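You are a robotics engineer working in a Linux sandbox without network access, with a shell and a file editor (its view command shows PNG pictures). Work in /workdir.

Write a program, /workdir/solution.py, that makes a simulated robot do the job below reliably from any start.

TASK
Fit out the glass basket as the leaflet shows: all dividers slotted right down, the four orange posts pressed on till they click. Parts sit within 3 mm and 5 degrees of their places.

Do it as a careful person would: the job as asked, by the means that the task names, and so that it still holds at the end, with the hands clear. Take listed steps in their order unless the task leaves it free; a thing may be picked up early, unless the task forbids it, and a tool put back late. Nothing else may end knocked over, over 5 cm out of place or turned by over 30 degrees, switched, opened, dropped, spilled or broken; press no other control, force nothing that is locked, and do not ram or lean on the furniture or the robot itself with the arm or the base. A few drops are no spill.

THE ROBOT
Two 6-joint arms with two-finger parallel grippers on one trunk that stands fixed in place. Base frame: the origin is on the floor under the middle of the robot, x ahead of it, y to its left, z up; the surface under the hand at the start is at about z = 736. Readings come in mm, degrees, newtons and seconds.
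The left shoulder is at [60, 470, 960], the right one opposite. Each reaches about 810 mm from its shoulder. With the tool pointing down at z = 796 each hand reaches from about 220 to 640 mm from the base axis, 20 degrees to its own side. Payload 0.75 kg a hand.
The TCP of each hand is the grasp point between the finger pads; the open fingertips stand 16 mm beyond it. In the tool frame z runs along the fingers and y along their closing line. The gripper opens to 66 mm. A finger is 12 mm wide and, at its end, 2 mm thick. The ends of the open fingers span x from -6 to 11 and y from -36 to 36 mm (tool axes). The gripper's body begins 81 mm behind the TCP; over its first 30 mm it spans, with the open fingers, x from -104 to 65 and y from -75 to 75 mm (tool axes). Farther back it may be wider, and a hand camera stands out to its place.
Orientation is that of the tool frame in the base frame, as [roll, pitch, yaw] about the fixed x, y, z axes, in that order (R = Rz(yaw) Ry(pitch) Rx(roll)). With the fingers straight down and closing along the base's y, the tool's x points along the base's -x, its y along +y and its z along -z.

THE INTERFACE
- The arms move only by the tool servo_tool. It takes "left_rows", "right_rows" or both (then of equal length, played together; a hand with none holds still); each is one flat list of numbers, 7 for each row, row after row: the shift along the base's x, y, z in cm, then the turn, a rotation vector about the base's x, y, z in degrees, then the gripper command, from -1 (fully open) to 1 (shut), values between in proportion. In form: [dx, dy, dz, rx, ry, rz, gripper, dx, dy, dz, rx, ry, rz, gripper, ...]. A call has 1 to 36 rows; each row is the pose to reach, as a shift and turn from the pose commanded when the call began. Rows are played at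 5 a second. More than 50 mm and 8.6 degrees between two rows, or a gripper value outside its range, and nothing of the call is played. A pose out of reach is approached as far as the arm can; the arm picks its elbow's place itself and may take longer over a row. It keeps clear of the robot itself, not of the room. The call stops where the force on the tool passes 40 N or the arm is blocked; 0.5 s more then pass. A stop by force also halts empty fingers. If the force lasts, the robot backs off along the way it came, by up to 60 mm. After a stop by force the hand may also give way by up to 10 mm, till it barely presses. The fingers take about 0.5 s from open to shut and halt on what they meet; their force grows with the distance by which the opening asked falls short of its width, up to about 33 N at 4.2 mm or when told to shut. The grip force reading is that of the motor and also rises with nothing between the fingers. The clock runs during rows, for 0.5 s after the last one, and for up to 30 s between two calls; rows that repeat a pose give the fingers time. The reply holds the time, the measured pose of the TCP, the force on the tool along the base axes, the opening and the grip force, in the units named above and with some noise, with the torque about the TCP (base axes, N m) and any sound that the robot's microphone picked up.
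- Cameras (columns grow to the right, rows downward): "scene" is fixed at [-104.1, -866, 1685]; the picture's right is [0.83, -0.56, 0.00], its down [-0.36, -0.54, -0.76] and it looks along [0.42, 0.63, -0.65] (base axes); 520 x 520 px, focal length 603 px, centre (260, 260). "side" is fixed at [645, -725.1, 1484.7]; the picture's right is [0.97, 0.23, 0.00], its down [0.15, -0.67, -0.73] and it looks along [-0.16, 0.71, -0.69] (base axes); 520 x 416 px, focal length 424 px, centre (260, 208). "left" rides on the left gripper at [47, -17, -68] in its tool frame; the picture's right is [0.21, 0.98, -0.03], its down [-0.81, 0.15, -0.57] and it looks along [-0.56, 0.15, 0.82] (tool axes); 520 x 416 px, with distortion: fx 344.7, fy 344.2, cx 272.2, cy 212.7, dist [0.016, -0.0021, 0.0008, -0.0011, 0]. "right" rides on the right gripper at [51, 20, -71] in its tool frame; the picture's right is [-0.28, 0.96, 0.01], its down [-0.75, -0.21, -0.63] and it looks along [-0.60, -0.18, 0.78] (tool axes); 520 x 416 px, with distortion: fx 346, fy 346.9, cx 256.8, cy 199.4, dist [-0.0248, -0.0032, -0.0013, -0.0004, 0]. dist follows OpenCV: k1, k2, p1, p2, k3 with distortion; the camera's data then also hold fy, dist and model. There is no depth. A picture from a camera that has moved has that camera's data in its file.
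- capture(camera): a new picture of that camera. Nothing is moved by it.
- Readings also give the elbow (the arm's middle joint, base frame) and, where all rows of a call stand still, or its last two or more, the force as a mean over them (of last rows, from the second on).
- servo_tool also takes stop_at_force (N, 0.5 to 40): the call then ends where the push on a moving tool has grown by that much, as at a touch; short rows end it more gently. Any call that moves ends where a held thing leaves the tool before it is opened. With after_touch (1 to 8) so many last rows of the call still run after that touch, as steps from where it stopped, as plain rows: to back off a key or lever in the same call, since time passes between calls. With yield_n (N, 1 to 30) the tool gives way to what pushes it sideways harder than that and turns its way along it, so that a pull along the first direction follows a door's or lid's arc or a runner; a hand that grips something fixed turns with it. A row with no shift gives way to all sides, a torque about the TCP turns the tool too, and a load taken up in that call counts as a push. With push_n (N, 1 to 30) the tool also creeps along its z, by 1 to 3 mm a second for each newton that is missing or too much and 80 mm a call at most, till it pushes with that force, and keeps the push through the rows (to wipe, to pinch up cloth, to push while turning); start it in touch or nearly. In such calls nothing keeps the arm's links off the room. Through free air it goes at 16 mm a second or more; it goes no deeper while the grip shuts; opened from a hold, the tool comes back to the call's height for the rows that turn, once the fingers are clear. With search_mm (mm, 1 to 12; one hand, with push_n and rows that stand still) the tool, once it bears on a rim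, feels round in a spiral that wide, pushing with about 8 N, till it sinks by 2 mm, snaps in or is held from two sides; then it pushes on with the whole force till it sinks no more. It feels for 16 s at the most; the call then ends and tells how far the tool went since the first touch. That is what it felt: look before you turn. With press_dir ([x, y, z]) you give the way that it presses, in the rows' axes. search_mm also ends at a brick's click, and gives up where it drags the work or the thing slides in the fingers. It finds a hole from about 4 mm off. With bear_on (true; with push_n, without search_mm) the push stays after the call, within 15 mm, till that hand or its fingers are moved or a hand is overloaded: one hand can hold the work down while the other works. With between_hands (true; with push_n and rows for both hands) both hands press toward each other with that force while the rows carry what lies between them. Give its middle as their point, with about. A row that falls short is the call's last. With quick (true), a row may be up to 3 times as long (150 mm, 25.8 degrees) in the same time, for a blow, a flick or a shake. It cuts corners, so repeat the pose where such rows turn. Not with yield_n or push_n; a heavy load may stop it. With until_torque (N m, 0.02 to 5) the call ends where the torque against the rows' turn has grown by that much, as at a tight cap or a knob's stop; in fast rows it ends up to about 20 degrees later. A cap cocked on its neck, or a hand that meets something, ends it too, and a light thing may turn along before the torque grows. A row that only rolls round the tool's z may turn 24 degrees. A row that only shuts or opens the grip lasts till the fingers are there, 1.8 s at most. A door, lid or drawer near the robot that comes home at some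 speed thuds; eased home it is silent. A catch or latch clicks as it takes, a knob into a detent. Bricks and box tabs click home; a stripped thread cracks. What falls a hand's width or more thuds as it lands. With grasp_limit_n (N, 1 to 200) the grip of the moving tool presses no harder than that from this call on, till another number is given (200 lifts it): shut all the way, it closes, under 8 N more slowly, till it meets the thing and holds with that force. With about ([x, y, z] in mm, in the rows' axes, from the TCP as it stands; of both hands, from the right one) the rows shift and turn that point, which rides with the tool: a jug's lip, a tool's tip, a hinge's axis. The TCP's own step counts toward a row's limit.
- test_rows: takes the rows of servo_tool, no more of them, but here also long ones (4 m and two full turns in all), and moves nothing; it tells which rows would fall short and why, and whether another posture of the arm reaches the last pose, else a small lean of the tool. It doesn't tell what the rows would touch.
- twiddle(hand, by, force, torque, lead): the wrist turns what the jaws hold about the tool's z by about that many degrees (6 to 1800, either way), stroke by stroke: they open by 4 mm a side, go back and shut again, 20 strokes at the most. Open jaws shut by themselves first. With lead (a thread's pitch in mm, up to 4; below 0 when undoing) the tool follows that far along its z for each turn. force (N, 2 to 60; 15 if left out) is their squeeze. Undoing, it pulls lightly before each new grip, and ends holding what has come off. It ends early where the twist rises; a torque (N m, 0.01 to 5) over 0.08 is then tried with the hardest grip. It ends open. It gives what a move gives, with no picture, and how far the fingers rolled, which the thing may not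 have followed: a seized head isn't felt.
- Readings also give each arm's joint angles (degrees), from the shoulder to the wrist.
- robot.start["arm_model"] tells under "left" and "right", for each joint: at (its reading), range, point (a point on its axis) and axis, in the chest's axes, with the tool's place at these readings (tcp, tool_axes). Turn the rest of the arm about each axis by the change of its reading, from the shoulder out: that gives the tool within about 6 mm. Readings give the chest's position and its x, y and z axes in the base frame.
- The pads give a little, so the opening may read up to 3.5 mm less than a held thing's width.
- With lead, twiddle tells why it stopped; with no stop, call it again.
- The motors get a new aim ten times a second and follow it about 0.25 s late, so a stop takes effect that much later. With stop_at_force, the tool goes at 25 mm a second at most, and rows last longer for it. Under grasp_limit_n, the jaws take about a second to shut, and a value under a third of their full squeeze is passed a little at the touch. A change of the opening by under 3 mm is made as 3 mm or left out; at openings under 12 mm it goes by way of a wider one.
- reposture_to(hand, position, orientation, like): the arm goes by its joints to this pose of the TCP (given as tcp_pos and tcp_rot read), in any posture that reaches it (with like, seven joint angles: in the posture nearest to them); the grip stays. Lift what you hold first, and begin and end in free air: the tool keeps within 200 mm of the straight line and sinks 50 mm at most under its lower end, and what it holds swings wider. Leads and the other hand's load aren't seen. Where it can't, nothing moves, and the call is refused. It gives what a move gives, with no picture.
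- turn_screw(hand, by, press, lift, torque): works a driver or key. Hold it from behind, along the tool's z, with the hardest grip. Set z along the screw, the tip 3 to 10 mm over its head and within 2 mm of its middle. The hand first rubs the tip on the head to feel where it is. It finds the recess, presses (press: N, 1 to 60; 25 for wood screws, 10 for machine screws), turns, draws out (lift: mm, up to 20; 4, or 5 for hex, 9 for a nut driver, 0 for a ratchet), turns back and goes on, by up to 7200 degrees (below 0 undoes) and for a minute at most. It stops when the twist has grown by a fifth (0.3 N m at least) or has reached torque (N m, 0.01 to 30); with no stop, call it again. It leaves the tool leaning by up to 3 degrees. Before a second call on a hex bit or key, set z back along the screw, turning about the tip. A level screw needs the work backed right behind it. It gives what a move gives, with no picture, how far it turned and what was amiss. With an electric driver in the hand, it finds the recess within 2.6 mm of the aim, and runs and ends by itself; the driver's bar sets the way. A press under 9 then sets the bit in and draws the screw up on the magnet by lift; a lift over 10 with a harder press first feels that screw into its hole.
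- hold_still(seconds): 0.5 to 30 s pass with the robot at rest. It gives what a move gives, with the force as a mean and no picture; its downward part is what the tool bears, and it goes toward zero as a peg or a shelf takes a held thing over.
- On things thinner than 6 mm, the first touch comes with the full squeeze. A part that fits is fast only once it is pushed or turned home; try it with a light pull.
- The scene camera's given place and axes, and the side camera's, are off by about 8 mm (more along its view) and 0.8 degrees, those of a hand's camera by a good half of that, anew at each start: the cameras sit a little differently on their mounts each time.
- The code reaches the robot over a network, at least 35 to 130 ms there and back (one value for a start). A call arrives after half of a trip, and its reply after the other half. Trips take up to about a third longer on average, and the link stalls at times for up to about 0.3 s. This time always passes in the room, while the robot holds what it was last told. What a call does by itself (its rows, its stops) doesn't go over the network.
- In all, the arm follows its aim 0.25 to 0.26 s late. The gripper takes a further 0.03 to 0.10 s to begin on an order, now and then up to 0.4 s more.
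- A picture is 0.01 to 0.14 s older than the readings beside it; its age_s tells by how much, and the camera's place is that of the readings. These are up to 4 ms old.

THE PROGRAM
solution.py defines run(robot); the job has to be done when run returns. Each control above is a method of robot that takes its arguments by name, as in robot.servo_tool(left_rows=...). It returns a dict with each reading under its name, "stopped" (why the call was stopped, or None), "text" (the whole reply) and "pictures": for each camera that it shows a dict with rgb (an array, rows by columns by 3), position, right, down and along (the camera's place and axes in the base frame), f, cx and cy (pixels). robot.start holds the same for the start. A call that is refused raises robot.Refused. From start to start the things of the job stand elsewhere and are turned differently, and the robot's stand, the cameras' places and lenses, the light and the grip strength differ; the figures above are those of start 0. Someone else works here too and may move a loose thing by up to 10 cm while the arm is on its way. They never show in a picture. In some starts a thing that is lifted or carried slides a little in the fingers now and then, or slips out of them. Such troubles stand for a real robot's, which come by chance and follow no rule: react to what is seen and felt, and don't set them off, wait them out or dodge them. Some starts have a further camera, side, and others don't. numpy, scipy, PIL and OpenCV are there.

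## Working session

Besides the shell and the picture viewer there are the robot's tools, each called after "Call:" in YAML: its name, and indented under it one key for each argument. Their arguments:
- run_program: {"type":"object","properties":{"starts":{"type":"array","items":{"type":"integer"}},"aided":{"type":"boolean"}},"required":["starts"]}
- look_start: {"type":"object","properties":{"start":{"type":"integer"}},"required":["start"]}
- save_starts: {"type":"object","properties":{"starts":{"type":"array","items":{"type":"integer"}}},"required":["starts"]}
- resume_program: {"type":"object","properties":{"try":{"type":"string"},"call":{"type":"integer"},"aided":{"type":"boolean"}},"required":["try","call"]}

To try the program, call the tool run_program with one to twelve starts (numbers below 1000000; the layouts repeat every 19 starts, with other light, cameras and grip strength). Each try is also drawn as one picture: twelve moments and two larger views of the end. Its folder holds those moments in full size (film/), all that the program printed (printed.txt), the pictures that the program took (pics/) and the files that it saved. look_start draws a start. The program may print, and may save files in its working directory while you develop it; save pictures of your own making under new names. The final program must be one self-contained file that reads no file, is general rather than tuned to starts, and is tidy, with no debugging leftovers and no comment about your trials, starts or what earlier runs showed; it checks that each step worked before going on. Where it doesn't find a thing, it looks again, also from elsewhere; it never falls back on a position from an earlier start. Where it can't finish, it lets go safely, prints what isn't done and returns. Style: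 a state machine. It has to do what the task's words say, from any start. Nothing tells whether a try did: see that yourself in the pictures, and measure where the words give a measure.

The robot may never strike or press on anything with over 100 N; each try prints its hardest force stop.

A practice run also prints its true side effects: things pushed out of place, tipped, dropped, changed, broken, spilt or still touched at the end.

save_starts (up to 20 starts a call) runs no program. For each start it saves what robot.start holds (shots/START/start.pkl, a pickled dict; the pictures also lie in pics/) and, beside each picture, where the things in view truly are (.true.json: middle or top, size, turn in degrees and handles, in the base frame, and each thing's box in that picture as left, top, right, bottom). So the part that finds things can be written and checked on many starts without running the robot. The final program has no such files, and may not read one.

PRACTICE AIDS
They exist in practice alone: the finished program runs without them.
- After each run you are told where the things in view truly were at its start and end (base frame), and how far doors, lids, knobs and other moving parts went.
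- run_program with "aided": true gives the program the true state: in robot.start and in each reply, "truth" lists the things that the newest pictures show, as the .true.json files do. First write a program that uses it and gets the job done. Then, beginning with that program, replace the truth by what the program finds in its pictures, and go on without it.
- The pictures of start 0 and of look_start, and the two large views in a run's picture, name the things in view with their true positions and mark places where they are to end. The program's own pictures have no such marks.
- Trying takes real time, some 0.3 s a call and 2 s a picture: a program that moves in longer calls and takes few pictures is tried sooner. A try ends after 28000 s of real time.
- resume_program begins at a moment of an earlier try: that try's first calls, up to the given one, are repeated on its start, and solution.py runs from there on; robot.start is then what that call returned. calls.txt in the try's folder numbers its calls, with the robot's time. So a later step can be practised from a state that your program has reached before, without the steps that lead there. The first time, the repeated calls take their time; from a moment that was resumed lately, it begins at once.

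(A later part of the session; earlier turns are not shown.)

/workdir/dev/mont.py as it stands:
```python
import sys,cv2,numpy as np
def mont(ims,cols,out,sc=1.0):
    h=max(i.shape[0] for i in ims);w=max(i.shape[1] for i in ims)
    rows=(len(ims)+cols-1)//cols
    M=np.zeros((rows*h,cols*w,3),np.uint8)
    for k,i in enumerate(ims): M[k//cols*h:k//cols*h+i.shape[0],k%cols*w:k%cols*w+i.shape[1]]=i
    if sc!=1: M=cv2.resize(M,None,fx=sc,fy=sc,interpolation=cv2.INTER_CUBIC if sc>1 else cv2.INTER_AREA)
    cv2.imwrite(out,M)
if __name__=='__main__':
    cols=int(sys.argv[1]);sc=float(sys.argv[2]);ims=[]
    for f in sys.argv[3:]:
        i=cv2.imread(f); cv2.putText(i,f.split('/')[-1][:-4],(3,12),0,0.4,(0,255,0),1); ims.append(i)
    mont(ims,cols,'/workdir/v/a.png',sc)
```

```bash
cd /workdir && cat src/e_arm.py
```

```text
# --------------------------------------------------------------------------
# An arm: its true pose from its readings, and moves that allow for friction
# --------------------------------------------------------------------------

WIDE = 66.0
SAG = np.array([0, 0.21, 0.11, 0.6, 0.6, 0])                # degrees for each N m of own weight
GIVE = np.array([0.2, 0.27, 0.19, 0.6, 0.42, 0.6])           # degrees for each N m of load
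PLAY = np.array([0.13, 0.58, 0.42, 0.12, 0.17, 0.18])       # half the dead band of friction
PLAY_BY_LOAD = np.array([0, 0.085, 0, 0, 0, 0])
SIGHT_HOLE = np.array([20, 0, 16])      # the camera aims through this point of the tool's frame
HAND = np.array([[0, 0, -25, 45], [-10, 35, -100, 58], [-10, -35, -100, 58], [-85, 0, -117, 38],
                 [0, 0, -160, 50]])
BODY = np.array([[[-65, -75, -200], [50, 75, -65]], [[-115, -30, -150], [0, 30, -90]]])


def finger_boxes(opening):
    """The fingers, as slices that thicken from the tips, and their knuckles."""
    finger = np.array([[[-4 - 0.36 * back, 0, 8 - back],
                        [10 + 0.17 * back, 5 + 0.4 * back, 16 - back]]
                       for back in range(0, 80, 8)] + [[[10, 0, -62], [32, 34, -38]]])
    finger += opening / 2 * Y + [[-1], [1]]
    return np.concatenate([finger, finger * [1, -1, 1]])


@functools.cache
def hand_points(opening):
    """Points all over the fingers and the gripper's body, in the tool's frame."""
    boxes = np.r_[finger_boxes(opening), BODY]
    shares = np.array(list(itertools.product((0.1, 0.5, 0.9), (0.1, 0.5, 0.9), (0.9,))))
    return (boxes[:, :1] + shares * (boxes[:, 1:] - boxes[:, :1])).reshape(-1, 3)


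def hand_balls(tool):
    return np.c_[carried(tool, HAND[:, :3]), HAND[:, 3]]


def gap(balls, others):
    return (norm(balls[:, None, :3] - others[:, :3], axis=2) - balls[:, 3:] - others[:, 3]).min()


class Arm:
    def __init__(self, robot, name):
        self.robot, self.name = robot, name
        self.chain = Chain(robot.start["arm_model"][name], robot.start["chest position"])
        self.side = np.sign(self.chain.shoulder[1])
        self.read(robot.start)
        self.preview = Picture(robot.start["pictures"][name])
        self.mount = inverse(self.chain.forward(self.joints)) @ self.preview.pose
        self.base, self.offsets, self.camera = np.eye(4), np.zeros(6), self.mount
        self.slack, self.trim = np.zeros(6), np.zeros(6)
        self.aim = self.chain.forward(self.order(self.joints, self.slack))
        self.asked = WIDE
        self.load, self.other, self.heard = None, None, ""
        self.balance = np.ones(3)

    def read(self, reply):
        tool = shift(reply[self.name + "_tcp_pos"])
        angles = reply[self.name + "_tcp_rot"]
        tool[:3, :3] = Rotation.from_euler("xyz", angles, degrees=True).as_matrix()
        self.joints = self.chain.backward(tool)
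        self.opening = reply[self.name + "_opening"]

    @property
    def tool(self):
        return self.tool_at(self.joints)

    @property
    def holds(self):
        return self.asked == 0 and self.opening > 1.2

    def tool_at(self, joints):
        return self.base @ self.chain.forward(joints + self.offsets)

    def joints_for(self, tool):
        return self.chain.backward(inverse(self.base) @ tool) - self.offsets

    def strain(self, tool):
        """0 for an easy pose; over 1 near full stretch, a joint's end or a straight wrist."""
        wrist = self.chain.wrist(inverse(self.base) @ tool)
        q = self.joints_for(tool)
        return max(0, (norm(wrist) - 530) / 60, (260 - norm(wrist[:2])) / 110, (q[1] - 65) / 12,
                   (32 - q[4]) / 17, (q[4] - 105) / 15, (max(abs(q[[3, 5]])) - 135) / 30)

    def play(self, joints):
        return PLAY + PLAY_BY_LOAD * np.abs(self.chain.loads(joints))

    def order(self, joints, slack):
        """The joints to command so that the arm comes to rest at these."""
        return joints - SAG * self.chain.loads(joints) + slack * self.play(joints) + self.trim

    def send(self, aims):
        """Play commanded poses."""
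        grip = 1 - 2 * self.asked / WIDE
        dense = []
        for before, aim in zip([self.aim, *aims], aims):
            change = difference(aim, before)
            count = int(max(norm(change[:3]) / 8, norm(change[3:]) / 48)) + 1
            dense += [nudged(before, change * (k + 1) / count) for k in range(count)]
        for first in range(0, len(dense), 36):
            part = dense[first:first + 36]
            change = difference(np.array(part), self.aim)
            rows = np.c_[change[:, 3:] / 10, change[:, :3], np.full(len(part), grip)]
            reply = self.robot.servo_tool(**{self.name + "_rows": rows.ravel().tolist()})
            self.read(reply)
            self.aim = part[-1]
            self.heard += reply.get("heard", "")
            if reply["stopped"] or any("out of reach" in key for key in reply):
                self.slack, self.trim = np.zeros(6), np.zeros(6)
                self.aim = self.chain.forward(self.order(self.joints, self.slack))
                raise Trouble(reply["stopped"] or f"the {self.name} arm fell short")

    def follow(self, path, free=True):
        """Move through joint positions; in free air, learn from where the arm ends."""
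        start, slack, aims = self.joints, self.slack, []
        for before, joints in zip([start, *path], path):
            slack = np.clip(slack + (joints - before) / 0.06, -1, 1)
            aims.append(self.chain.forward(self.order(joints, slack)))
        self.send(aims)
        play = self.play(self.joints)
        lag = wrapped(self.chain.backward(self.aim) - self.order(self.joints, 0))
        sliding = slack * (self.joints - start) > 0.15
        self.slack = np.where(sliding, slack, np.clip(lag / play, -1, 1))
        if free:
            self.trim = self.trim + 0.75 * (lag - self.slack * play)

    def slide(self, target, step, free=True):
        """Move the tool in a straight line, by about step mm a row."""
        start = self.tool
        change = difference(target, start)
        count = int(max(norm(change[:3]) / 5, norm(change[3:]) / step)) + 1
        self.follow([self.joints_for(nudged(start, change * (k + 1) / count))
                     for k in range(count)], free)

    def lowest(self, tool):
        points = [[0, 0, 16], [65, 0, -81], [-104, 0, -81]]
        if self.load is not None:
            points += list(carried(self.load.in_hand, self.load.corners))
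        return carried(tool, points)[:, 2].min()

    def swing(self, target):
        """Move joint by joint, sinking no lower on the way than at the lower end."""
        start, end = self.joints, self.joints_for(target)
        floor = min(self.lowest(self.tool), self.lowest(target))
        change = difference(target, self.tool)
        count = int(max(norm(change[:3]) / 5.5, norm(change[3:]) / 28,
                        np.abs(end - start).max() / 7)) + 2
        path = []
        for t in np.arange(1, count + 1) / count:
            tool = self.tool_at(start + (end - start) * (t - 0.08 * np.sin(2 * np.pi * t)))
            path.append(self.joints_for(shift(max(0, floor - self.lowest(tool)) * Z) @ tool))
        self.follow(path + [end])

    def settle(self, target, within=1.0, height=2.5, lever=100.0, tries=8):
        """Correct the pose in small steps; lever is the mm that a radian of error counts."""
        weights = np.r_[np.full(3, np.radians(lever)), 1, 1, within / height]
        for _ in range(tries):
            miss = difference(target, self.tool) * weights
            if norm(miss) < within:
                return True
            rates = self.chain.jacobian(self.joints + self.offsets) * weights[:, None]
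            damping = np.diag([0.3, 6, 0.3, 0.1, 0.1, 0.1])
            self.follow([self.joints + np.linalg.solve(rates.T @ rates + damping, rates.T @ miss)])
        return norm(difference(target, self.tool) * weights) < within

    def press(self, force):
        """Bear down on what the hand touches with up to this force, and ease off again."""
        bends = -force * GIVE * np.degrees(self.chain.jacobian(self.joints)[5]) / 1000
        shares = np.r_[np.linspace(0.1, 1, 10), 1, 1]
        self.send(list(self.chain.forward(self.chain.backward(self.aim) + np.outer(shares, bends))))
        note('press', force, last(self.name + '_force'))
        self.slack = np.zeros(6)
        self.send([self.chain.forward(self.order(self.joints, 0) + share * bends)
                   for share in (0.6, 0.3, 0)])

    def set_fingers(self, opening, rows=3):
        self.asked = opening
        self.send([self.aim] * rows)

    def looking(self, eye, target, spin=0, yaw=None):
        """The tool's pose at which the camera looks from eye at target, past the fingers."""
        def aimed(way):
            x, y, z = way
            return turn(X, heading([z, -y])) @ turn(Y, heading([np.hypot(y, z), x]))

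        start = hand_pose(eye, heading(target - eye) if yaw is None else yaw)
        return (start @ aimed((target - eye) @ start[:3, :3]) @ turn(Z, spin)
                @ aimed(SIGHT_HOLE - self.camera[:3, 3]).T @ shift(-self.camera[:3, 3]))

    def would_see(self, tool, points):
        """The share of the points that the camera would show with the tool at this pose."""
        self.preview.pose = tool @ self.camera
        self.preview.blockers = [(tool, finger_boxes(WIDE)), *self.other.solids()]
        return self.preview.shows(points).mean()

    def viewpoint(self, eye, target, spin=0, yaw=None):
        """As looking, from as near to eye as the arm gets with ease."""
        home = self.chain.shoulder + [260, -160 * self.side, 200]
        options = [self.looking(eye + part * (home - eye), target, spin, yaw)
                   for part in np.linspace(0, 1, 21)]
        return min(options, key=lambda tool: max(self.strain(tool), 0.85))

    def balls(self, tool):
        """Balls (middle and radius) that cover the hand and the forearm."""
        links = self.chain.links(self.chain.backward(tool))
        forearm = np.linspace(links[2][:3, 3], links[4][:3, 3], 5)
        return np.r_[hand_balls(tool), np.c_[forearm, np.full(5, 50)]]

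    def solids(self):
        return [(self.tool, np.r_[finger_boxes(self.opening), BODY])]

    def photograph(self):
        picture = Picture(self.robot.capture(camera=self.name)["pictures"][self.name], self.balance)
        picture.joints = self.joints = self.chain.backward(picture.pose @ inverse(self.mount))
        picture.pose = self.tool @ self.camera
        picture.blockers = [(self.tool, finger_boxes(self.opening)), *self.other.solids()]
        keep('shot', pose=picture.pose, tool=self.tool, opening=self.opening, blockers=picture.blockers, other=self.other.tool, balance=self.balance)
        return picture


def calibrate(arms, sights, basket, scale):
    """Fit each arm's joint offsets, foot and camera mount to its sights of the basket.

    A sight is (arm, joints, the camera's pose in the basket's frame at scale 1).
    Gives the basket's pose, the kit's scale and each sight's miss in mm.
    """
    spread = np.r_[0.5, 0.5, 0.5, 6, 6, 6, 1, 0.5, 0.5, 2.5, 2.5, 2.5, 0.3, 0.3, 0.3, 3, 3, 6]
    groups = [[k for k, sight in enumerate(sights) if sight[0] is arm] for arm in arms]
    joints, cameras = (np.array([sight[k] for sight in sights]) for k in (1, 2))

    def adopt(values):
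        for arm, own in zip(arms, values[5:].reshape(len(arms), -1) * spread):
            arm.base = nudged(shift(arm.chain.shoulder), own[:6]) @ shift(-arm.chain.shoulder)
            arm.offsets = own[6:12]
            arm.camera = arm.mount @ nudged(np.eye(4), own[12:])
        return (nudged(levelled(basket), np.r_[0, 0, values[:4] * [10, 50, 50, 50]]),
                scale * (1 + 0.05 * values[4]))

    def misses(values):
        pose, size = adopt(values)
        seen = cameras.copy()
        seen[:, :3, 3] *= size
        result = np.zeros((len(sights), 6))
        for arm, group in zip(arms, groups):
            if group:
                result[group] = difference(arm.tool_at(joints[group]) @ arm.camera,
                                           pose @ seen[group])
        return result * [6, 6, 6, 1, 1, 1]

    def errors(values):
        miss = misses(values) / 0.35
        return np.r_[(miss / (1 + (miss ** 2).sum(1, keepdims=True) / 25) ** 0.35).ravel(), values]

    values = least_squares(errors, np.zeros(5 + len(arms) * len(spread)), max_nfev=40).x
    return *adopt(values), norm(misses(values), axis=1)
```

```bash
cd /workdir && sed -n 1,300p src/f_job.py
```

```text
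# --------------------------------------------------------------------------
# Planning: which part, by which hand and with which grip, for each step
# --------------------------------------------------------------------------

EASY = 0.92                     # the most strain that a plan may ask of an arm
TABLE = np.array([[[-2000, -2000, -100], [2000, 2000, 0]]])
Plan = collections.namedtuple("Plan", "cost arm grip part")


class Step:
    """A part that the leaflet asks for, and its seat in the basket's frame."""

    def __init__(self, name, part, seat, at_home=False):
        self.name, self.part, self.seat, self.at_home = name, part, seat, at_home


def leaflet_steps(scale):
    """Grey dividers from left to right, blue ones from near to far, then the posts.

    The near posts are pressed only with the basket at its own place, wholly on the table.
    """
    top = (DIVIDER_SEAT + HEIGHT) * Z
    return ([Step(f"grey divider {k + 1} from the left", Divider("grey", scale),
                  shift((top - slot * Y) * scale)) for k, slot in enumerate(SLOTS)]
            + [Step(f"blue divider {k + 1} from the front", Divider("blue", scale),
                    shift((top + slot * X) * scale) @ turn(Z, 90)) for k, slot in enumerate(SLOTS)]
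            + [Step(f"{depth} {side} post", Post(scale),
                    shift(np.array([x * PEG, y * PEG, POST_SEAT]) * scale), x < 0)
               for depth, x in (("far", 1), ("near", -1))
               for side, y in (("left", 1), ("right", -1))])


def easiest(arm, part, pose, hold, rise=70):
    """The strain and the tool's pose for a hold on a part, which may be turned as it fits."""
    options = []
    for spin in turn(Z, part.spins):
        tool = pose @ spin @ hold
        outward = wrapped(heading(-tool[:3, 0]) - heading(tool[:3, 3] - arm.chain.shoulder))
        if abs(outward) < 125:
            strain = max(arm.strain(tool), arm.strain(raised(tool, rise)))
            options.append((strain ** 2 + (strain > EASY) + abs(outward) / 200, strain, tool))
    return cheapest(options)[1:]


@functools.cache
def room_between(grip, other):
    """The gap between two hands that hold a divider toward its two ends."""
    return gap(hand_balls(grip.pose), hand_balls(turn(Z, 180) @ other.pose))


def pickings(arms, parts, solids, colours):
    """The ways to take the parts of these colours; touching another thing costs much."""
    for part in (part for part in parts if part.colour in colours):
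        around = solids + [(other.pose, other.boxes) for other in parts if other is not part]
        for arm, grip in itertools.product(arms, part.grips):
            strain, tool = easiest(arm, part, part.pose, grip.pose, 100)
            if strain < EASY:
                lack = max(0, 3 - clearance(carried(tool, hand_points(grip.opening)), around))
                yield Plan(grip.cost + strain ** 2 + (lack / 3) ** 2, arm, grip, part)


def placings(arms, step, basket):
    """The ways to put a step's part in, with the basket at this pose."""
    for arm, grip in itertools.product(arms, step.part.grips):
        strain, _ = easiest(arm, step.part, basket @ step.seat, grip.pose)
        if strain < EASY:
            yield Plan(grip.cost + strain ** 2, arm, grip, step.part)


def offers(arms, step, basket, picks):
    """For each part its cheapest plan for the step; a divider may change hands."""
    puts, plans = list(placings(arms, step, basket)), []
    for pick in picks:
        costs = [put.cost + 2 * (put.arm is not pick.arm) for put in puts
                 if (put.grip is pick.grip if put.arm is pick.arm else
                     isinstance(pick.part, Divider) and room_between(pick.grip, put.grip) > 15)]
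        way = norm(pick.part.pose[:3, 3] - carried(basket, step.seat[:3, 3]))
        if costs:
            plans.append(pick._replace(cost=pick.cost + min(costs) + (way / 500) ** 2))
    return {plan.part: plan for plan in sorted(plans, key=lambda plan: -plan.cost)}


def schedule(arms, steps, basket, home, picks):
    """For each step a plan or None, with the parts shared out as well as can be."""
    result = []
    for colour, like in itertools.groupby(steps, lambda step: step.part.colour):
        fitting = [pick for pick in picks if pick.part.colour == colour]
        tables = [offers(arms, step, home if step.at_home else basket, fitting) for step in like]
        parts = [*dict.fromkeys(pick.part for pick in fitting), *[None] * len(tables)]
        shares = ([table.get(part) for table, part in zip(tables, order)]
                  for order in itertools.permutations(parts, len(tables)))
        result += min(shares, key=lambda plans: ([plan is None for plan in plans],
                                                 sum(plan.cost for plan in plans if plan)))
    return result


# --------------------------------------------------------------------------
# The job
# --------------------------------------------------------------------------

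TRAVEL = 140.0                  # everything travels at least this high over the table
PATIENCE = 7                    # so many troubles in one step end the job
WORK = np.array([480.0, 0.0, 738.0])        # where the first look goes
CALIBRATION_VIEWS = (           # eye and target from the basket's middle, spin; for the left arm
    ([-200, 230, 440], [0, 0, 0], 0), ([-60, 300, 330], [0, 30, 0], -35),
    ([-120, 250, 240], [-10, 30, 0], 35), ([-90, 90, 360], [-30, 30, 0], -50),
    ([-100, 100, 250], [-40, 60, 0], 0), ([-110, 110, 350], [-20, 20, 0], 50),
    ([-250, 60, 250], [-20, 20, 0], -35), ([-290, 40, 340], [-30, 0, 0], 30),
    ([-220, 220, 300], [-20, 20, 0], 0))
SCAN_VIEWS = (                  # eye and target from the middle of a stretch of the table
    ([-150, -70, 380], [-130, -30, 60]), ([-150, 70, 380], [-130, 30, 60]),
    ([-10, 60, 360], [10, 30, 60]), ([-10, -60, 360], [10, -30, 60]))


class Job:
    """The state machine: each state is a method that gives the next one."""

    def __init__(self, robot):
        self.arms = left, right = Arm(robot, "left"), Arm(robot, "right")
        left.other, right.other = right, left
        self.basket = Basket(0.97)
        self.pose = self.table = shift(WORK)        # the basket's pose: now, and when first seen
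        self.drawn = NONE                           # how far this program has slid the basket
        self.steps = leaflet_steps(1)               # the steps still to do
        self.parts, self.scans = [], []             # the loose parts; pictures of the table
        self.plan = self.goal = None
        self.calibrated, self.troubles = False, 0

    @property
    def seat(self):
        return self.pose @ self.steps[0].seat

    @property
    def home(self):
        return shift(-self.drawn) @ self.pose

    @property
    def holder(self):
        return next((arm for arm in self.arms if arm.load), None)

    @property
    def aside(self):
        """After each trouble, looks are taken from somewhere else."""
        return min(self.troubles, 2) * 25 * turn(Z, 140 * self.troubles)[:3, 0]

    # ---- moves ----

    def aloft(self, arm, tool):
        return raised(tool, max(0, self.pose[2, 3] + TRAVEL - arm.lowest(tool)))

    def rise(self, arm):
        target = self.aloft(arm, arm.tool)
        if target[2, 3] > arm.tool[2, 3] + 5:
            arm.slide(target, 15)

    def travel(self, arm, target):
        """Go up, across and down to the target."""
        above = self.aloft(arm, target)
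        self.rise(arm)
        arm.asked = 0 if arm.load else WIDE
        arm.swing(above)
        if above[2, 3] > target[2, 3]:
            arm.slide(target, 15)

    def park(self, arm):
        spot = [340, self.table[1, 3] + 370 * arm.side, 1000]
        target = self.aloft(arm, hand_pose(spot, -15 * arm.side, 5))
        if norm(arm.tool[:3, 3] - target[:3, 3]) > 30:
            self.travel(arm, target)

    def watch(self, arm, points, normal):
        """Have this arm look down at points near the other hand, along about the normal."""
        others, middle = arm.other.balls(arm.other.tool), points.mean(0)
        options = []
        for bearing, slope, distance, spin in itertools.product(
                range(50, 190, 10), (30, 42, 54), (290, 350, 420), (0, 20, -20)):
            way = (turn(Z, bearing * arm.side) @ turn(Y, -slope))[:3, 0]
            tool = arm.looking(middle + distance * way + self.aside, middle, spin)
            crowding = max(0, 1 - (gap(arm.balls(tool), others) - 50) / 100)
            options.append((max(arm.strain(tool), crowding) ** 4 + distance / 500 + abs(spin) / 400
                            - abs(way @ normal), tool))
        options.sort(key=lambda option: option[0])
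        _, tool = cheapest((cost - 2 * arm.would_see(tool, points), tool)
                           for cost, tool in options[:60])
        self.travel(arm, tool)

    def take(self, arm, part, pose, hold, opening):
        """Come down on a part, which is at pose(), and shut the fingers on it."""
        tool = pose() @ hold
        arm.asked = opening
        arm.slide(raised(tool, 46), 8)
        arm.settle(raised(tool, 46), 2)
        arm.slide(tool, 10)
        arm.settle(tool, 1.2, tries=3)
        note('at part', difference(arm.tool, tool))
        miss = carried(inverse(arm.tool) @ pose(), hold[:3, 3])
        arm.set_fingers(0, 4)
        note('shut', arm.opening, difference(arm.tool, tool))
        if not arm.holds:
            raise Trouble("the fingers missed the part")
        part.in_hand = shift(miss * [1, 0, 1]) @ inverse(hold)
        arm.load, arm.other.load = part, None

    def let_go(self, arm):
        if arm.asked == 0:
            arm.set_fingers(min(arm.opening + 14, WIDE))
        arm.load = None
        self.rise(arm)

    # ---- looks ----

    def sight(self, arm, known):
        """Look at the empty basket; gives a sight for calibrate and the pose seen, or None."""
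        picture = arm.photograph()
        guess = self.pose if known else self.basket.spotted(picture, shift(WORK))
        seen = self.basket.sought(picture, guess)
        note(arm.name, 'sight', None if seen is None else difference(seen, guess))
        if seen is None:
            return None
        tints = self.basket.rim_tints(picture, seen, self.basket.in_view(picture, seen)[1])
        arm.balance = arm.balance * (BEIGE / np.median(tints, 0)) ** 0.5
        camera = inverse(seen) @ picture.pose
        camera[:3, 3] /= self.basket.scale
        return (arm, picture.joints, camera), seen

    def scan(self, arm, middle):
        """Pictures from above of the stretch of the table around a pose."""
        self.park(arm.other)
        pictures = []
        for eye, target in SCAN_VIEWS:
            self.travel(arm, arm.viewpoint(*carried(middle, [eye + self.aside, target]),
                                           yaw=heading(middle[:3, 0])))
            pictures.append(arm.photograph())
        return pictures

    def follow_basket(self, pictures):
        pictures = [picture.behind([(self.seat, step.part.boxes) for step in self.steps[:1]])
                    for picture in pictures]
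        pose = self.basket.followed(pictures, self.pose)
        if pose is None:
            raise Trouble("the basket is not in sight")
        note('basket', difference(pose, self.pose)[2:5])
        self.pose = pose

    def look_at_load(self, arm):
        """Measure how the part lies in the hand; gives both hands' pictures."""
        if not arm.holds:
            raise Trouble("the part has left the hand")
        pictures = arm.photograph(), arm.other.photograph()
        pose = arm.load.in_fingers(*pictures, arm.tool, [(self.pose, self.basket.boxes)])
        if pose is None:
            raise Trouble("the part in the hand is not in sight")
        arm.load.in_hand = inverse(arm.tool) @ pose
        keep('held', pose=pose, colour=arm.load.colour, basket=self.pose)
        return [picture.behind([(pose, arm.load.boxes)]) for picture in pictures]

    def check_entry(self, arm, seat):
        """Make sure that the lower end of the part in the hand has entered its seat."""
        self.follow_basket(self.look_at_load(arm))
        part = arm.load
        foot = part.corners[part.corners[:, 2] == part.corners[:, 2].min()]
        off = carried(inverse(self.pose @ seat) @ arm.tool @ part.in_hand, foot) - foot
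        note('entry', np.abs(off[:, :2]).max(0), off[:, 2].min() - part.entry, off[:, 2].max() - part.entry)
        if np.abs(off[:, :2]).max() > 4.5 or off[:, 2].max() > part.entry + 1.5:
            raise Trouble("the part has not entered its seat")

    # ---- choices ----

    def place_for_basket(self, lacks):
        """Where to draw the basket, as little as will do, so that lacks(its pose) is least."""
        pulls = range(0, 101, 10)
        _, pull = cheapest((lacks(self.home @ shift(-pull * X)), pull) for pull in pulls)
        return self.home @ shift(-(pull + min(pull, 15)) * X)

    def step_done(self):
        step = self.steps.pop(0)
        self.basket.contents.append((step.seat, step.part.boxes))
        self.troubles = 0
        return self.choosing

    def after_trouble(self):
        self.troubles += 1
        if self.troubles < PATIENCE:
            return self.recovering
        return self.finishing if self.troubles < PATIENCE + 3 else None

    # ---- states ----

    def calibrating(self):
        """Find the basket, and learn from its grid where each arm truly is."""
        left, right = self.arms
        sights, misses = [], []
        self.park(left)
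        for arm, views in ((left, CALIBRATION_VIEWS[:-1]), (right, CALIBRATION_VIEWS),
                           (left, CALIBRATION_VIEWS[-1:])):
            self.park(arm.other)
            mirror = np.array([1, arm.side, 1])
            for eye, target, spin in views:
                middle = self.pose[:3, 3] if sights else WORK + 2 * self.aside
                arm.swing(arm.viewpoint(middle + mirror * eye, middle + mirror * target,
```

```bash
cd /workdir && sed -n 300,600p src/f_job.py
```

```text
                arm.swing(arm.viewpoint(middle + mirror * eye, middle + mirror * target,
                                        spin * arm.side))
                found = self.sight(arm, bool(sights))
                if found:
                    sights.append(found[0])
                    self.pose, scale, misses = calibrate(self.arms, sights, found[1],
                                                         self.basket.scale)
                    self.table, self.basket = self.pose, Basket(scale)
        note('cal', self.pose[:3, 3], heading(self.pose[:3, 0]), self.basket.scale * 354.6, misses)
        for a in self.arms: note(a.offsets, difference(a.camera, a.mount), a.balance)
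        keep('basket', pose=self.pose, scale=self.basket.scale)
        good = [sight[0] for sight, miss in zip(sights, misses) if miss < 2]
        if min(good.count(left), good.count(right)) < 5 or misses[-1] > 4:
            raise Trouble("the sights of the basket are too few or disagree")
        self.steps, self.troubles = leaflet_steps(self.basket.scale), 0
        self.calibrated = True
        return self.surveying

    def surveying(self):
        """Find the parts that stand on both sides of the basket."""
        self.parts = []
        for arm in self.arms:
            side = self.table @ shift([-10, 350 * arm.side, 0])
            self.scans.append(self.scan(arm, side))
            pictures = [picture.behind([(self.pose, self.basket.bulk)]) for picture in self.scans[-1]]
            self.parts += standing_dividers(pictures, side, self.basket.scale)
            self.parts += standing_posts(pictures, side, self.basket.scale)
        note('found', [part.colour for part in self.parts])
        return self.choosing

    def choosing(self):
        """Take the leaflet's next step, and choose the part, the hand and the grip for it."""
        if norm(self.drawn) > 20 and all(step.at_home for step in self.steps):
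            self.goal = self.home
            return self.sliding_basket
        if not self.steps:
            return self.finishing
        note('====', self.steps[0].name)
        solids = [(self.pose, TABLE), *self.basket.solids(self.pose)]
        colours = [step.part.colour for step in self.steps]
        picks = list(pickings(self.arms, self.parts, solids, colours[:1]))
        like = self.steps[:colours.count(colours[0])]
        plans = schedule(self.arms, like, self.pose, self.home, picks)
        if None in plans:
            picks = list(pickings(self.arms, self.parts, solids, colours))

            def lacks(pose):
                return [not plan for plan in schedule(self.arms, self.steps, pose, self.home, picks)]

            self.goal = self.place_for_basket(lacks)
            if lacks(self.goal)[:len(like)] < [not plan for plan in plans]:
                return self.sliding_basket
        self.plan = plans[0]
        if self.plan is None:
            raise Trouble(f"no part is in reach for the {self.steps[0].name}")
        note('plan', self.plan.cost, self.plan.arm.name, self.plan.grip.pose[:3, 3], np.degrees(np.arcsin(self.plan.grip.pose[0, 2])), self.plan.part.pose[:3, 3])
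        return self.picking

    def sliding_basket(self):
        """Draw the basket near by its front wall, or push it back to its place."""
        wall = np.array([-(INNER + OUTER) / 2, 0, RIM]) * self.basket.scale
        options = []
        for arm, lean in itertools.product(self.arms, range(0, 31, 10)):
            hold = hand_pose(wall - 6 * Z, -90 * arm.side, lean) @ shift(-4 * X)
            strain = max(arm.strain(raised(pose, rise) @ hold)
                         for pose in (self.pose, self.goal) for rise in (0, 90))
            options += [] if arm.load else [(strain + lean / 200, arm, hold)]
        _, arm, hold = cheapest(options)
        note('slide basket', difference(self.goal, self.pose), arm.name, _)
        self.park(arm.other)
        self.travel(arm, raised(self.pose @ hold, 60))
        if not arm.other.load:
            self.watch(arm.other, carried(self.pose, self.basket.rims[::20, 0]), self.pose[:3, 1])
        self.follow_basket([arm.photograph() for arm in self.arms if not arm.load])
        arm.asked = 30
        arm.settle(raised(self.pose @ hold, 40), 2)
        arm.slide(self.pose @ hold, 10)
        arm.set_fingers(0, 4)
        note('wall', arm.opening)
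        if not arm.holds:
            raise Trouble("the fingers missed the basket's wall")
        home, way = self.home, norm(self.goal[:3, 3] - self.pose[:3, 3])
        try:
            arm.slide(self.goal @ hold, 5, free=False)
            arm.follow([arm.joints], free=False)
        finally:
            slid = levelled(arm.tool @ inverse(hold))
            self.pose = raised(slid, home[2, 3] - slid[2, 3])
            self.drawn = self.pose[:3, 3] - home[:3, 3]
        self.let_go(arm)
        self.follow_basket([arm.photograph() for arm in self.arms if not arm.load])
        note('off goal', difference(self.pose, self.goal))
        self.drawn = self.pose[:3, 3] - home[:3, 3]
        if norm(self.goal[:3, 3] - self.pose[:3, 3]) > 0.8 * way:
            raise Trouble("the basket has hardly moved")
        return self.carrying if self.holder else self.choosing

    def picking(self):
        """Look at the part from close by, grip it and lift it clear."""
        _, arm, grip, part = self.plan
        _, tool = easiest(arm, part, part.pose, grip.pose, 100)
        hold = inverse(part.pose) @ tool
        self.park(arm.other)
        back = 20 * isinstance(part, Post)
        self.travel(arm, tool @ shift([back, 0, (75 - back * tool[2, 0]) / tool[2, 2]]))
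        pose = part.followed(arm.photograph())
        if pose is None and self.troubles < 2:
            raise Trouble("the part is no longer where it was")
        part.pose = part.pose if pose is None else pose
        self.parts.remove(part)
        self.take(arm, part, lambda: part.pose, hold, grip.opening)
        arm.slide(raised(arm.tool, 30), 6, free=False)
        self.rise(arm)
        return self.carrying

    def carrying(self):
        """See whether the hand can put its part in, the way it holds it."""
        arm, part = self.holder, self.holder.load
        if not arm.holds:
            raise Trouble("the part has left the hand")
        strain, _ = easiest(arm, part, self.seat, inverse(part.in_hand))
        note('carry strain', strain)
        if strain < 1.08:
            return self.slotting if isinstance(part, Divider) else self.pegging

        def lacks(pose):
            return not any(placings(self.arms, self.steps[0], pose))

        if lacks(self.pose):
            self.goal = self.place_for_basket(lacks)
            return self.sliding_basket
        return self.handing_over if isinstance(part, Divider) else self.setting_down

    def handing_over(self):
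        """Pass the divider to the other hand, in the air."""
        giver, taker, part = self.holder, self.holder.other, self.holder.load
        if carried(inverse(part.in_hand), NONE)[0] > 0:
            part.in_hand = part.in_hand @ turn(Z, 180)
        held = Grip(0, inverse(part.in_hand), 0)
        puts = [(put.cost, put.grip) for put in placings([taker], self.steps[0], self.pose)]
        _, grip = cheapest((cost + max(0, 30 - room_between(held, grip)) / 20, grip)
                           for cost, grip in puts or [(-grip.cost, grip) for grip in part.grips])
        hold = turn(Z, 180) @ grip.pose
        meetings = (shift([x, y, self.pose[2, 3] + 230]) @ turn(Z, -90 * giver.side) @ turn(Y, tilt)
                    for x in (400, 350, 450) for y in (0, 40, -40) for tilt in (0, 8, -8))
        _, meeting = cheapest((max(giver.strain(pose @ held.pose), taker.strain(pose @ hold)), pose)
                              for pose in meetings)
        note('meet', meeting[:3, 3], _, hold[:3, 3], np.degrees(np.arcsin(hold[0, 2])), room_between(held, grip))
        self.park(taker)
        self.travel(giver, meeting @ held.pose)
        self.watch(taker, carried(meeting, part.outer[::4, 0]), meeting[:3, 1])
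        self.look_at_load(giver)
        taker.swing(raised(giver.tool @ part.in_hand @ hold, 60) @ shift(-30 * Z))
        self.take(taker, part, lambda: giver.tool @ part.in_hand, hold, 30)
        giver.set_fingers(30)
        giver.slide(raised(giver.tool, 40) @ shift(-30 * Z), 12)
        return self.carrying

    def slotting(self):
        """Lead the divider's ends into their guides, the farther one first, and lower it."""
        arm, part = self.holder, self.holder.load
        _, tool = easiest(arm, part, self.seat, inverse(part.in_hand))
        seat = inverse(self.pose) @ tool @ part.in_hand
        self.park(arm.other)
        self.travel(arm, raised(tool, part.entry + 30))
        around = carried(raised(self.seat, part.entry + 20), part.outer[::4, 0] * [1, 1, 1.4])
        self.watch(arm.other, around, self.seat[:3, 1])
        self.follow_basket(self.look_at_load(arm))
        away = -np.sign(carried(inverse(part.in_hand), NONE)[0])

        def held(height, ahead=0.0, dip=0.0):
            """The tool's pose with the divider's foot at this height over the rim."""
            foot = shift(-part.size[2] * Z)
            return (self.pose @ seat @ foot @ shift([away * ahead, 0, part.entry + height])
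                    @ turn(Y, away * dip) @ inverse(part.in_hand @ foot))

        arm.slide(held(15, -2, 2.8), 6)
        arm.settle(held(15, -2, 2.8), 1.5, lever=200)
        note('over slot', difference(arm.tool, held(15, -2, 2.8)))
        arm.follow([arm.joints_for(held(*stage)) for stage in (
            (8, -2, 2.8), (2, -2, 2.8), (0, -2, 2.8), (0, 1.5, 2.8), (0, 1.5, 2.8), (-4, 1.5, 1.8),
            (-8, 1.5, 0.8), (-12, 0.5, 0))], free=False)
        self.check_entry(arm, seat)
        arm.slide(held(-part.entry - 3 - 2 * self.troubles), 6, free=False)
        note('down', difference(arm.tool, held(-part.entry)), last(arm.name + '_force'))
        self.let_go(arm)
        arm.set_fingers(WIDE)
        return self.checking

    def pegging(self):
        """Set the post on its peg and press it, ever harder, till it clicks."""
        arm, part = self.holder, self.holder.load
        _, tool = easiest(arm, part, self.seat, inverse(part.in_hand))
        seat = inverse(self.pose) @ tool @ part.in_hand
        self.park(arm.other)
        self.travel(arm, raised(tool, part.entry + 20))
        self.watch(arm.other, carried(self.seat, part.corners), tool[:3, 1])
        self.follow_basket(self.look_at_load(arm))
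        tool = self.pose @ seat @ inverse(part.in_hand)
        arm.slide(raised(tool, part.entry + 5), 6)
        arm.settle(raised(tool, part.entry + 5), 0.8, lever=40)
        note('over peg', difference(arm.tool, raised(tool, part.entry + 5)))
        arm.heard = ""
        arm.slide(raised(tool, 6), 6, free=False)
        for force in (22, 34, 44, 52):
            self.check_entry(arm, seat)
            arm.press(force)
            if "snap" in arm.heard or "click" in arm.heard:
                break
        else:
            raise Trouble("the post did not click")
        self.let_go(arm)
        self.travel(arm, arm.viewpoint(carried(tool, [70, 0, -190]), self.seat[:3, 3] + 20 * Z,
                                       yaw=heading(tool[:3, 1]) - 90))
        return self.checking

    def checking(self):
        """See that the part sits in its seat, now that the hand is off it."""
        pictures = [arm.photograph() for arm in self.arms]
        self.follow_basket(pictures)
        if not self.steps[0].part.sits(pictures, self.seat, [(self.pose, self.basket.bulk * [1, 1, 0.9])]):
            raise Trouble("the part is not seen in its seat")
        return self.step_done()

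    def setting_down(self):
        """Put the part back where it was taken from, or else leave it at its seat."""
        arm, part = self.holder, self.holder.load
        options = (easiest(arm, part, place, inverse(part.in_hand))
                   for place in (part.pose, raised(self.seat, part.entry)))
        _, tool = cheapest((max(strain, 1.1), tool) for strain, tool in options)
        self.park(arm.other)
        self.travel(arm, raised(tool, 30))
        arm.settle(raised(tool, 30), 1.5)
        arm.slide(tool, 6, free=False)
        self.let_go(arm)
        return self.surveying

    def recovering(self):
        """Get both hands clear and find the basket again; then go on from what there is."""
        for arm in self.arms:
            arm.set_fingers(arm.asked)
            if not (arm.load and arm.holds):
                self.let_go(arm)
        for arm in sorted(self.arms, key=lambda arm: arm is self.holder):
            self.park(arm)
        if not self.calibrated:
            return self.calibrating
        self.scans = [self.scan(arm, self.pose @ shift(90 * arm.side * Y))
                      for arm in self.arms if not arm.load]
        self.follow_basket(sum(self.scans, []))
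        return self.carrying if self.holder else self.surveying

    def finishing(self):
        """Leave with empty hands, clear of the work."""
        if self.holder and self.holder.holds and self.troubles <= PATIENCE:
            self.setting_down()
        for arm in self.arms:
            self.let_go(arm)
        for arm in self.arms:
            self.park(arm)


def run(robot):
    job = Job(robot)
    state = job.calibrating
    while state:
        try:
            state = state()
        except (Trouble, robot.Refused, ValueError, cv2.error) as trouble:
            print(f"{state.__name__}: {trouble}")
            note('TROUBLE', state.__name__, trouble, '' if isinstance(trouble, Trouble) else _tb.format_exc())
            state = job.after_trouble()
    for step in job.steps:
        print("Not done:", step.name)
```

```bash
cd /workdir && ls runs | tail -30; grep -h "post followed" runs/014_*/notes.txt | head -20; cat dev/u.py; cat dev/rec.py; cat vm.py; cat mk.sh; cat dev/ed.py
```

```text
010_start3
010_start4
010_start5
010_start6
010_start8
010_start9
011_start10
011_start11
011_start12
011_start13
011_start14
011_start15
011_start16
011_start17
011_start18
011_start20
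011_start21
011_start3
012_start24
012_start28
012_start34
012_start36
013_start14
013_start16
013_start4
013_start8
014_start14
014_start16
014_start4
014_start8
[268] post followed 0.15 [-0.    0.   -0.   -0.17 -0.19  0.  ]
[310] post followed 0.32 [-0.   -0.    0.    0.04  0.06 -0.  ]
[269] post followed 0.00 [ 0.   -0.   -0.   -3.75 -2.52 -0.  ]
[311] post followed 0.29 [ 0.   -0.   -0.   -0.13  0.15 -0.01]
[270] post followed 0.21 [-0.    0.   -0.   -0.24 -0.18 -0.  ]
[312] post followed 0.19 [ 0.    0.    0.   -0.37  0.24 -0.  ]
[267] post followed 0.23 [-0.    0.   -0.   -0.56  0.44  0.01]
[309] post followed 0.05 [-0.    0.   -0.    0.35 -0.24  0.01]
import pickle,numpy as np,cv2,sys,glob,json,time
sys.path.insert(0,'/workdir/dev')
from mont import mont
np.set_printoptions(precision=2,suppress=True,linewidth=200)
def note(*a): print(*[f"{x:.2f}" if isinstance(x,(float,np.floating)) else x for x in a])
def keep(*a,**k): pass
for _f in sorted(glob.glob('/workdir/src/*.py')): exec(compile(open(_f).read(),_f,'exec'))
def load(run):
    return pickle.load(open(f'/workdir/runs/{run}/log.pkl','rb'))
def raw(entry):
    c,p=list(entry[2]['pictures'].items())[0]
    return c,dict(p,rgb=cv2.imdecode(p['rgb'],1))
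def shots(run):
    st,L,K=load(run);out=[]
    for n,tag,kw in K:
        if 'tool' in kw and L[n-1][0]=='capture':
            c,p=raw(L[n-1]);P=Picture(p,kw.get('balance',1));P.pose=kw['pose'];P.tool=kw['tool'];P.opening=kw['opening'];P.tag=tag;P.name=c;P.n=n;P.truth=L[n-1][2].get('truth')
            P.blockers=kw.get('blockers',[(P.tool,finger_boxes(P.opening))]);P.kw=kw;out.append(P)
    return out,{t:kw for n,t,kw in K}
def canvas(P,sc=1,gamma=0.7):
    im=(np.clip(P.rgb[...,::-1]/255,0,1)**gamma*255).astype(np.uint8)
    return cv2.resize(im,None,fx=sc,fy=sc,interpolation=cv2.INTER_CUBIC) if sc!=1 else im.copy()
def dots(im,P,pts,sc=1,col=(0,255,0),r=0):
    for u,v in np.reshape(P.project(np.array(pts,float)),(-1,2)):
        if abs(u)<3000 and abs(v)<3000:
            cv2.circle(im,(int(round((u+.5)*sc-.5)),int(round((v+.5)*sc-.5))),r,col,-1)
    return im
def label(im,t): cv2.putText(im,str(t),(3,14),0,0.5,(0,255,0),1);return im
def show(ims,cols=3,sc=1.0,out='/workdir/v/a.png'): mont(ims,cols,out,sc)
def crop(P,c,sc,w=320,gamma=1.0):
    u,v=P.project(np.array(c,float))
    M=np.array([[sc,0,w/2-u*sc],[0,sc,w/2-v*sc]])
    im=cv2.warpAffine(canvas(P,1,gamma),M,(w,w),flags=cv2.INTER_CUBIC)
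    def d(pts,col=(0,255,0),r=1):
        for p in P.project(pts): cv2.circle(im,tuple(int(a) for a in np.clip(np.round(M@[*p,1]),-999,9999)),r,col,-1)
    return im,d
ring=lambda r,z,n=12:np.array([[r*np.cos(a),r*np.sin(a),z] for a in np.arange(n)*2*np.pi/n])
def layout(s):
    out=[]
    for n in range(s,60,19):
        for f in glob.glob(f'/workdir/shots/{n}/pics/*.true.json'):
            for t in json.load(open(f))['things']:
                if not any(o['name']==t['name'] and norm(np.subtract(o['centre'],t['centre']))<8 for o in out): out.append(t)
    return out
class Fake:
    def __init__(s,n): s.start=pickle.load(open(f'/workdir/shots/{n}/start.pkl','rb'))


# ---- development recorder ----
import pickle as _pk, time as _time, traceback as _tb
np.set_printoptions(precision=2,suppress=True,linewidth=220)
_NOTES=[];_LOG=[]
def note(*a):
    _NOTES.append(f'[{len(_LOG)}] '+' '.join(f'{x:.2f}' if isinstance(x,float) else str(x) for x in a))
_KEPT=[]
def keep(tag,**kw): _KEPT.append((len(_LOG),tag,kw))
class _Rec:
    def __init__(s,r): s.r=r;s.start=r.start;s.Refused=r.Refused;s.truth=r.start.get('truth')
    def __getattr__(s,name):
        def f(**kw):
            o=getattr(s.r,name)(**kw);d=dict(o);s.truth=o.get('truth')
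            d['pictures']={c:dict(p,rgb=cv2.imencode('.png',p['rgb'])[1]) for c,p in o.get('pictures',{}).items()}
            _LOG.append((name,kw,d))
            odd={k:v for k,v in o.items() if v and not any(k.endswith(x) for x in('angles','text','elbow','taken','torque','_rot','force','_pos','position','z of','pictures','time_s','axes','opening','truth'))}
            if odd: note('REPLY',odd)
            return o
        return f
_run=run
def run(robot):
    t=_time.time()
    try: _run(_Rec(robot))
    except BaseException:
        note(_tb.format_exc());print(_tb.format_exc()[-200:])
    finally:
        note('real',_time.time()-t,'cpu',_time.process_time())
        open('notes.txt','w').write('\n'.join(_NOTES)+'\n')
        _pk.dump((robot.start,_LOG,_KEPT),open('log.pkl','wb'))
def last(key): return _LOG[-1][2].get(key)
# montage across runs: python3 vm.py [s0.8] run:n,n-m ...
exec(open('dev/u.py').read())
sel=sys.argv[1:];sc=1.0;cols=3
if sel[0].startswith('s'): sc=float(sel[0][1:]);sel=sel[1:];cols=int(3.2/sc)
ims=[]
for a in sel:
    run,ns=a.split(':');run=run.replace('/','_start')
    S,K=shots(run);st,L,KK=load(run);k=K['basket']['scale'] if 'basket' in K else 1
    want=lambda n:any((int(a.split('-')[0])<=n<=int(a.split('-')[-1])) for a in ns.split(','))
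    for P in S:
        if not want(P.n): continue
        im=canvas(P)
        for n,tag,kw in KK:
            if tag in('held','seated') and 0<=n-P.n<=1:
                part=Post(k) if kw['colour']=='orange' else Divider(kw['colour'],k);eye=carried(inverse(kw['pose']),P.eye)
                e=part.outline(eye) if kw['colour']=='orange' else part.face(eye) if tag=='held' and abs(eye[1])>40 else part.top
                P.blockers=P.blockers[:2];p=carried(kw['pose'],e[:,0]);dots(im,P,p[P.shows(p)],col=(0,255,0))
        ims.append(label(im,f'{run} {P.n} {P.name}'))
show(ims,min(cols,len(ims)),sc)
cd /workdir; cat src/*.py $1 dev/rec.py > solution.py && python3 -m py_compile solution.py
import re
class F:
    def __init__(s,n):
        import glob
        s.p=glob.glob(f'/workdir/src/{n}*')[0];s.s=open(s.p).read()
    def rep(s,a,b,n=1):
        assert s.s.count(a)>=1 and (n!=1 or s.s.count(a)==1),(s.s.count(a),a[:80]);s.s=s.s.replace(a,b);s.save();return s
    def span(s,name,after=''):
        o=s.s.index(after) if after else 0
        m=re.compile(r'^( *)(@[\w.]+\n *)?(def|class) '+name+r'\b',re.M).search(s.s,o);assert m,name
        e=re.compile(r'\n\n+(?= {0,%d}\S)'%len(m[1])).search(s.s,m.end())
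        return m.start(),(e.start()+1 if e else len(s.s.rstrip('\n'))+1)
    def fn(s,name,new,after=''):
        a,b=s.span(name,after);new=new.strip('\n')
        s.s=s.s[:a]+new+'\n'+s.s[b:] if new else s.s[:a].rstrip('\n')+'\n'+s.s[b:];s.save();return s
    def add(s,name,new,after=''):
        a,b=s.span(name,after);new=new.strip('\n');s.s=s.s[:b]+('\n' if new[0]==' ' else '\n\n')+new+'\n'+s.s[b:];s.save();return s
    def get(s,name,after=''):
        a,b=s.span(name,after);return s.s[a:b]
    def save(s): open(s.p,'w').write(s.s)
```

```bash
cd /workdir && python3 vm.py s0.8 014/14:268,310 014/16:269,311 014/4:270,312 014/8:267,309; grep -B3 -h "post followed" runs/014_start14/notes.txt | head -20; cat dev/drop1.py
```

```text
[264] found ['grey', 'blue', 'grey', 'blue', 'orange', 'orange', 'blue', 'grey', 'grey', 'orange', 'orange']
[264] ==== far left post
[264] plan 3.93 left [-0.49  0.   28.23] 50.00 [569.72 355.14 737.36]
[268] post followed 0.15 [-0.    0.   -0.   -0.17 -0.19  0.  ]
--
[307] found ['grey', 'blue', 'grey', 'blue', 'orange', 'orange', 'blue', 'grey', 'grey', 'orange', 'orange']
[307] ==== far right post
[307] plan 3.94 right [ 0.49  0.   28.23] 40.00 [ 591.27 -348.27  737.22]
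[310] post followed 0.32 [-0.   -0.    0.    0.04  0.06 -0.  ]

# ---- development: drop parts on purpose, look, and skip them ----
_rng=np.random.default_rng()
_send=Arm.send;_J={}
def _dropping(self,aims):
    J=_J.get('j')
    if self.load is not None and self.asked==0 and _J.get('left') is not None:
        if _J['left']>0: _J['left']-=1
        else:
            _J['left']=None;n=max(1,int(round(len(aims)*_J['share'])))
            _send(self,aims[:n]);a=self.asked;self.asked=min(66,self.opening+10);_send(self,[self.aim]*3)
            _send(self,[raised(self.aim,15),raised(self.aim,30)]);self.asked=a;_send(self,[self.aim]*3)
            note('DROPPED',self.load.colour,(self.tool@self.load.in_hand)[:3,3]-(30+J.pose[2,3])*Z)
            raise Trouble('dropped on purpose')
    _send(self,aims)
Arm.send=_dropping
_picking=Job.picking
def picking(self):
    _J['j']=self;k=_J['k']=_J.get('k',-1)+1
    _J['left'],_J['share']=[(0,_rng.uniform(.7,1)),(1,_rng.uniform(.1,1)),(2,_rng.uniform(.2,1)),(3,1)][_rng.integers(4)] if k%2 else (0,_rng.uniform(.6,1))
    return _picking(self)
Job.picking=picking
_surveying=Job.surveying
def surveying(self):
    _surveying(self)
    keep('survey',parts=[(p.colour,p.pose) for p in self.parts],basket=self.pose,contents=list(self.basket.contents),colour=self.steps[0].part.colour,n=len(self.scans))
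    if self.troubles:
        self.troubles=0;c=self.steps[0].part.colour
        if _J['k']%2: self.steps=[s for s in self.steps if s.part.colour!=c]
        else: self.steps.pop(0)
    return self.choosing
Job.surveying=surveying
```

View /workdir/v/a.png

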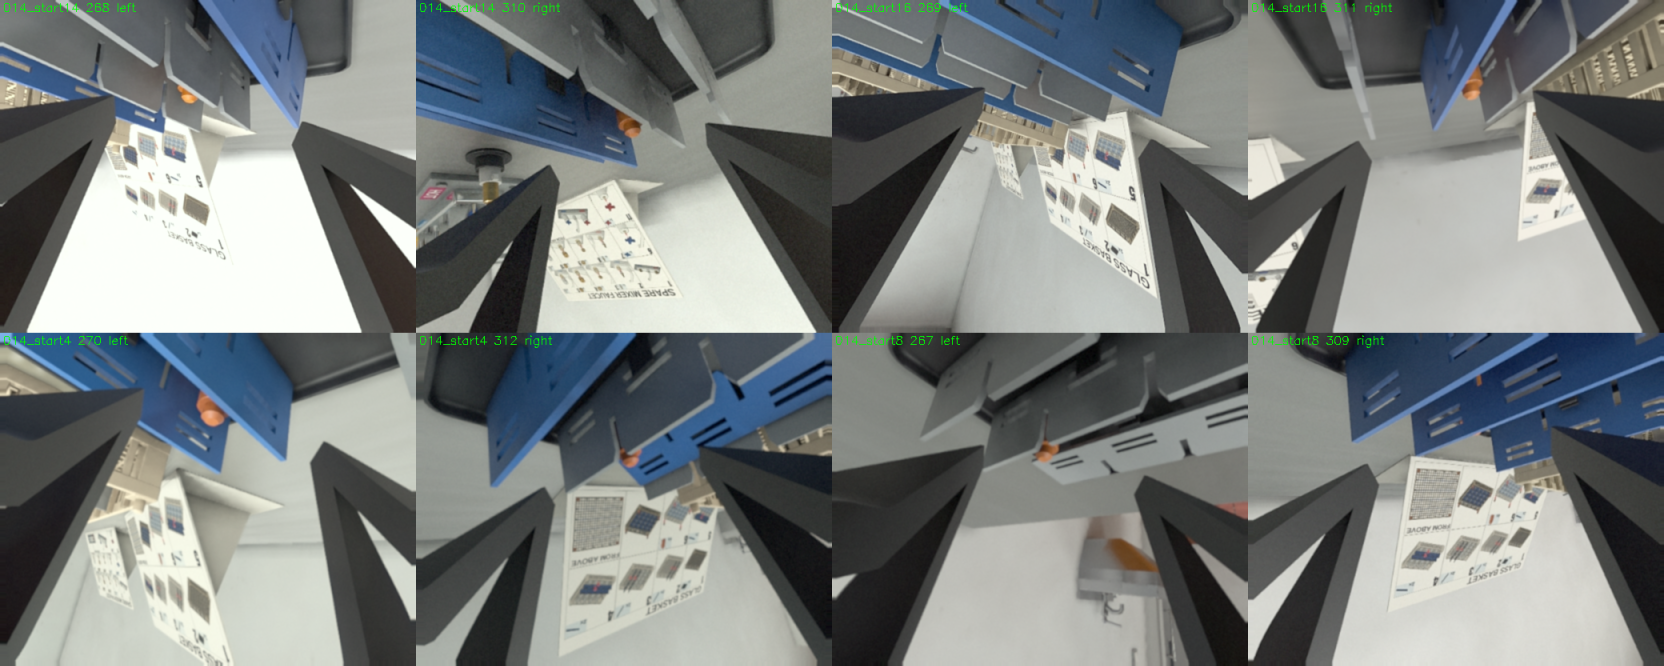

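```bash
cd /workdir && sh mk.sh
```

```text
(no output)
```

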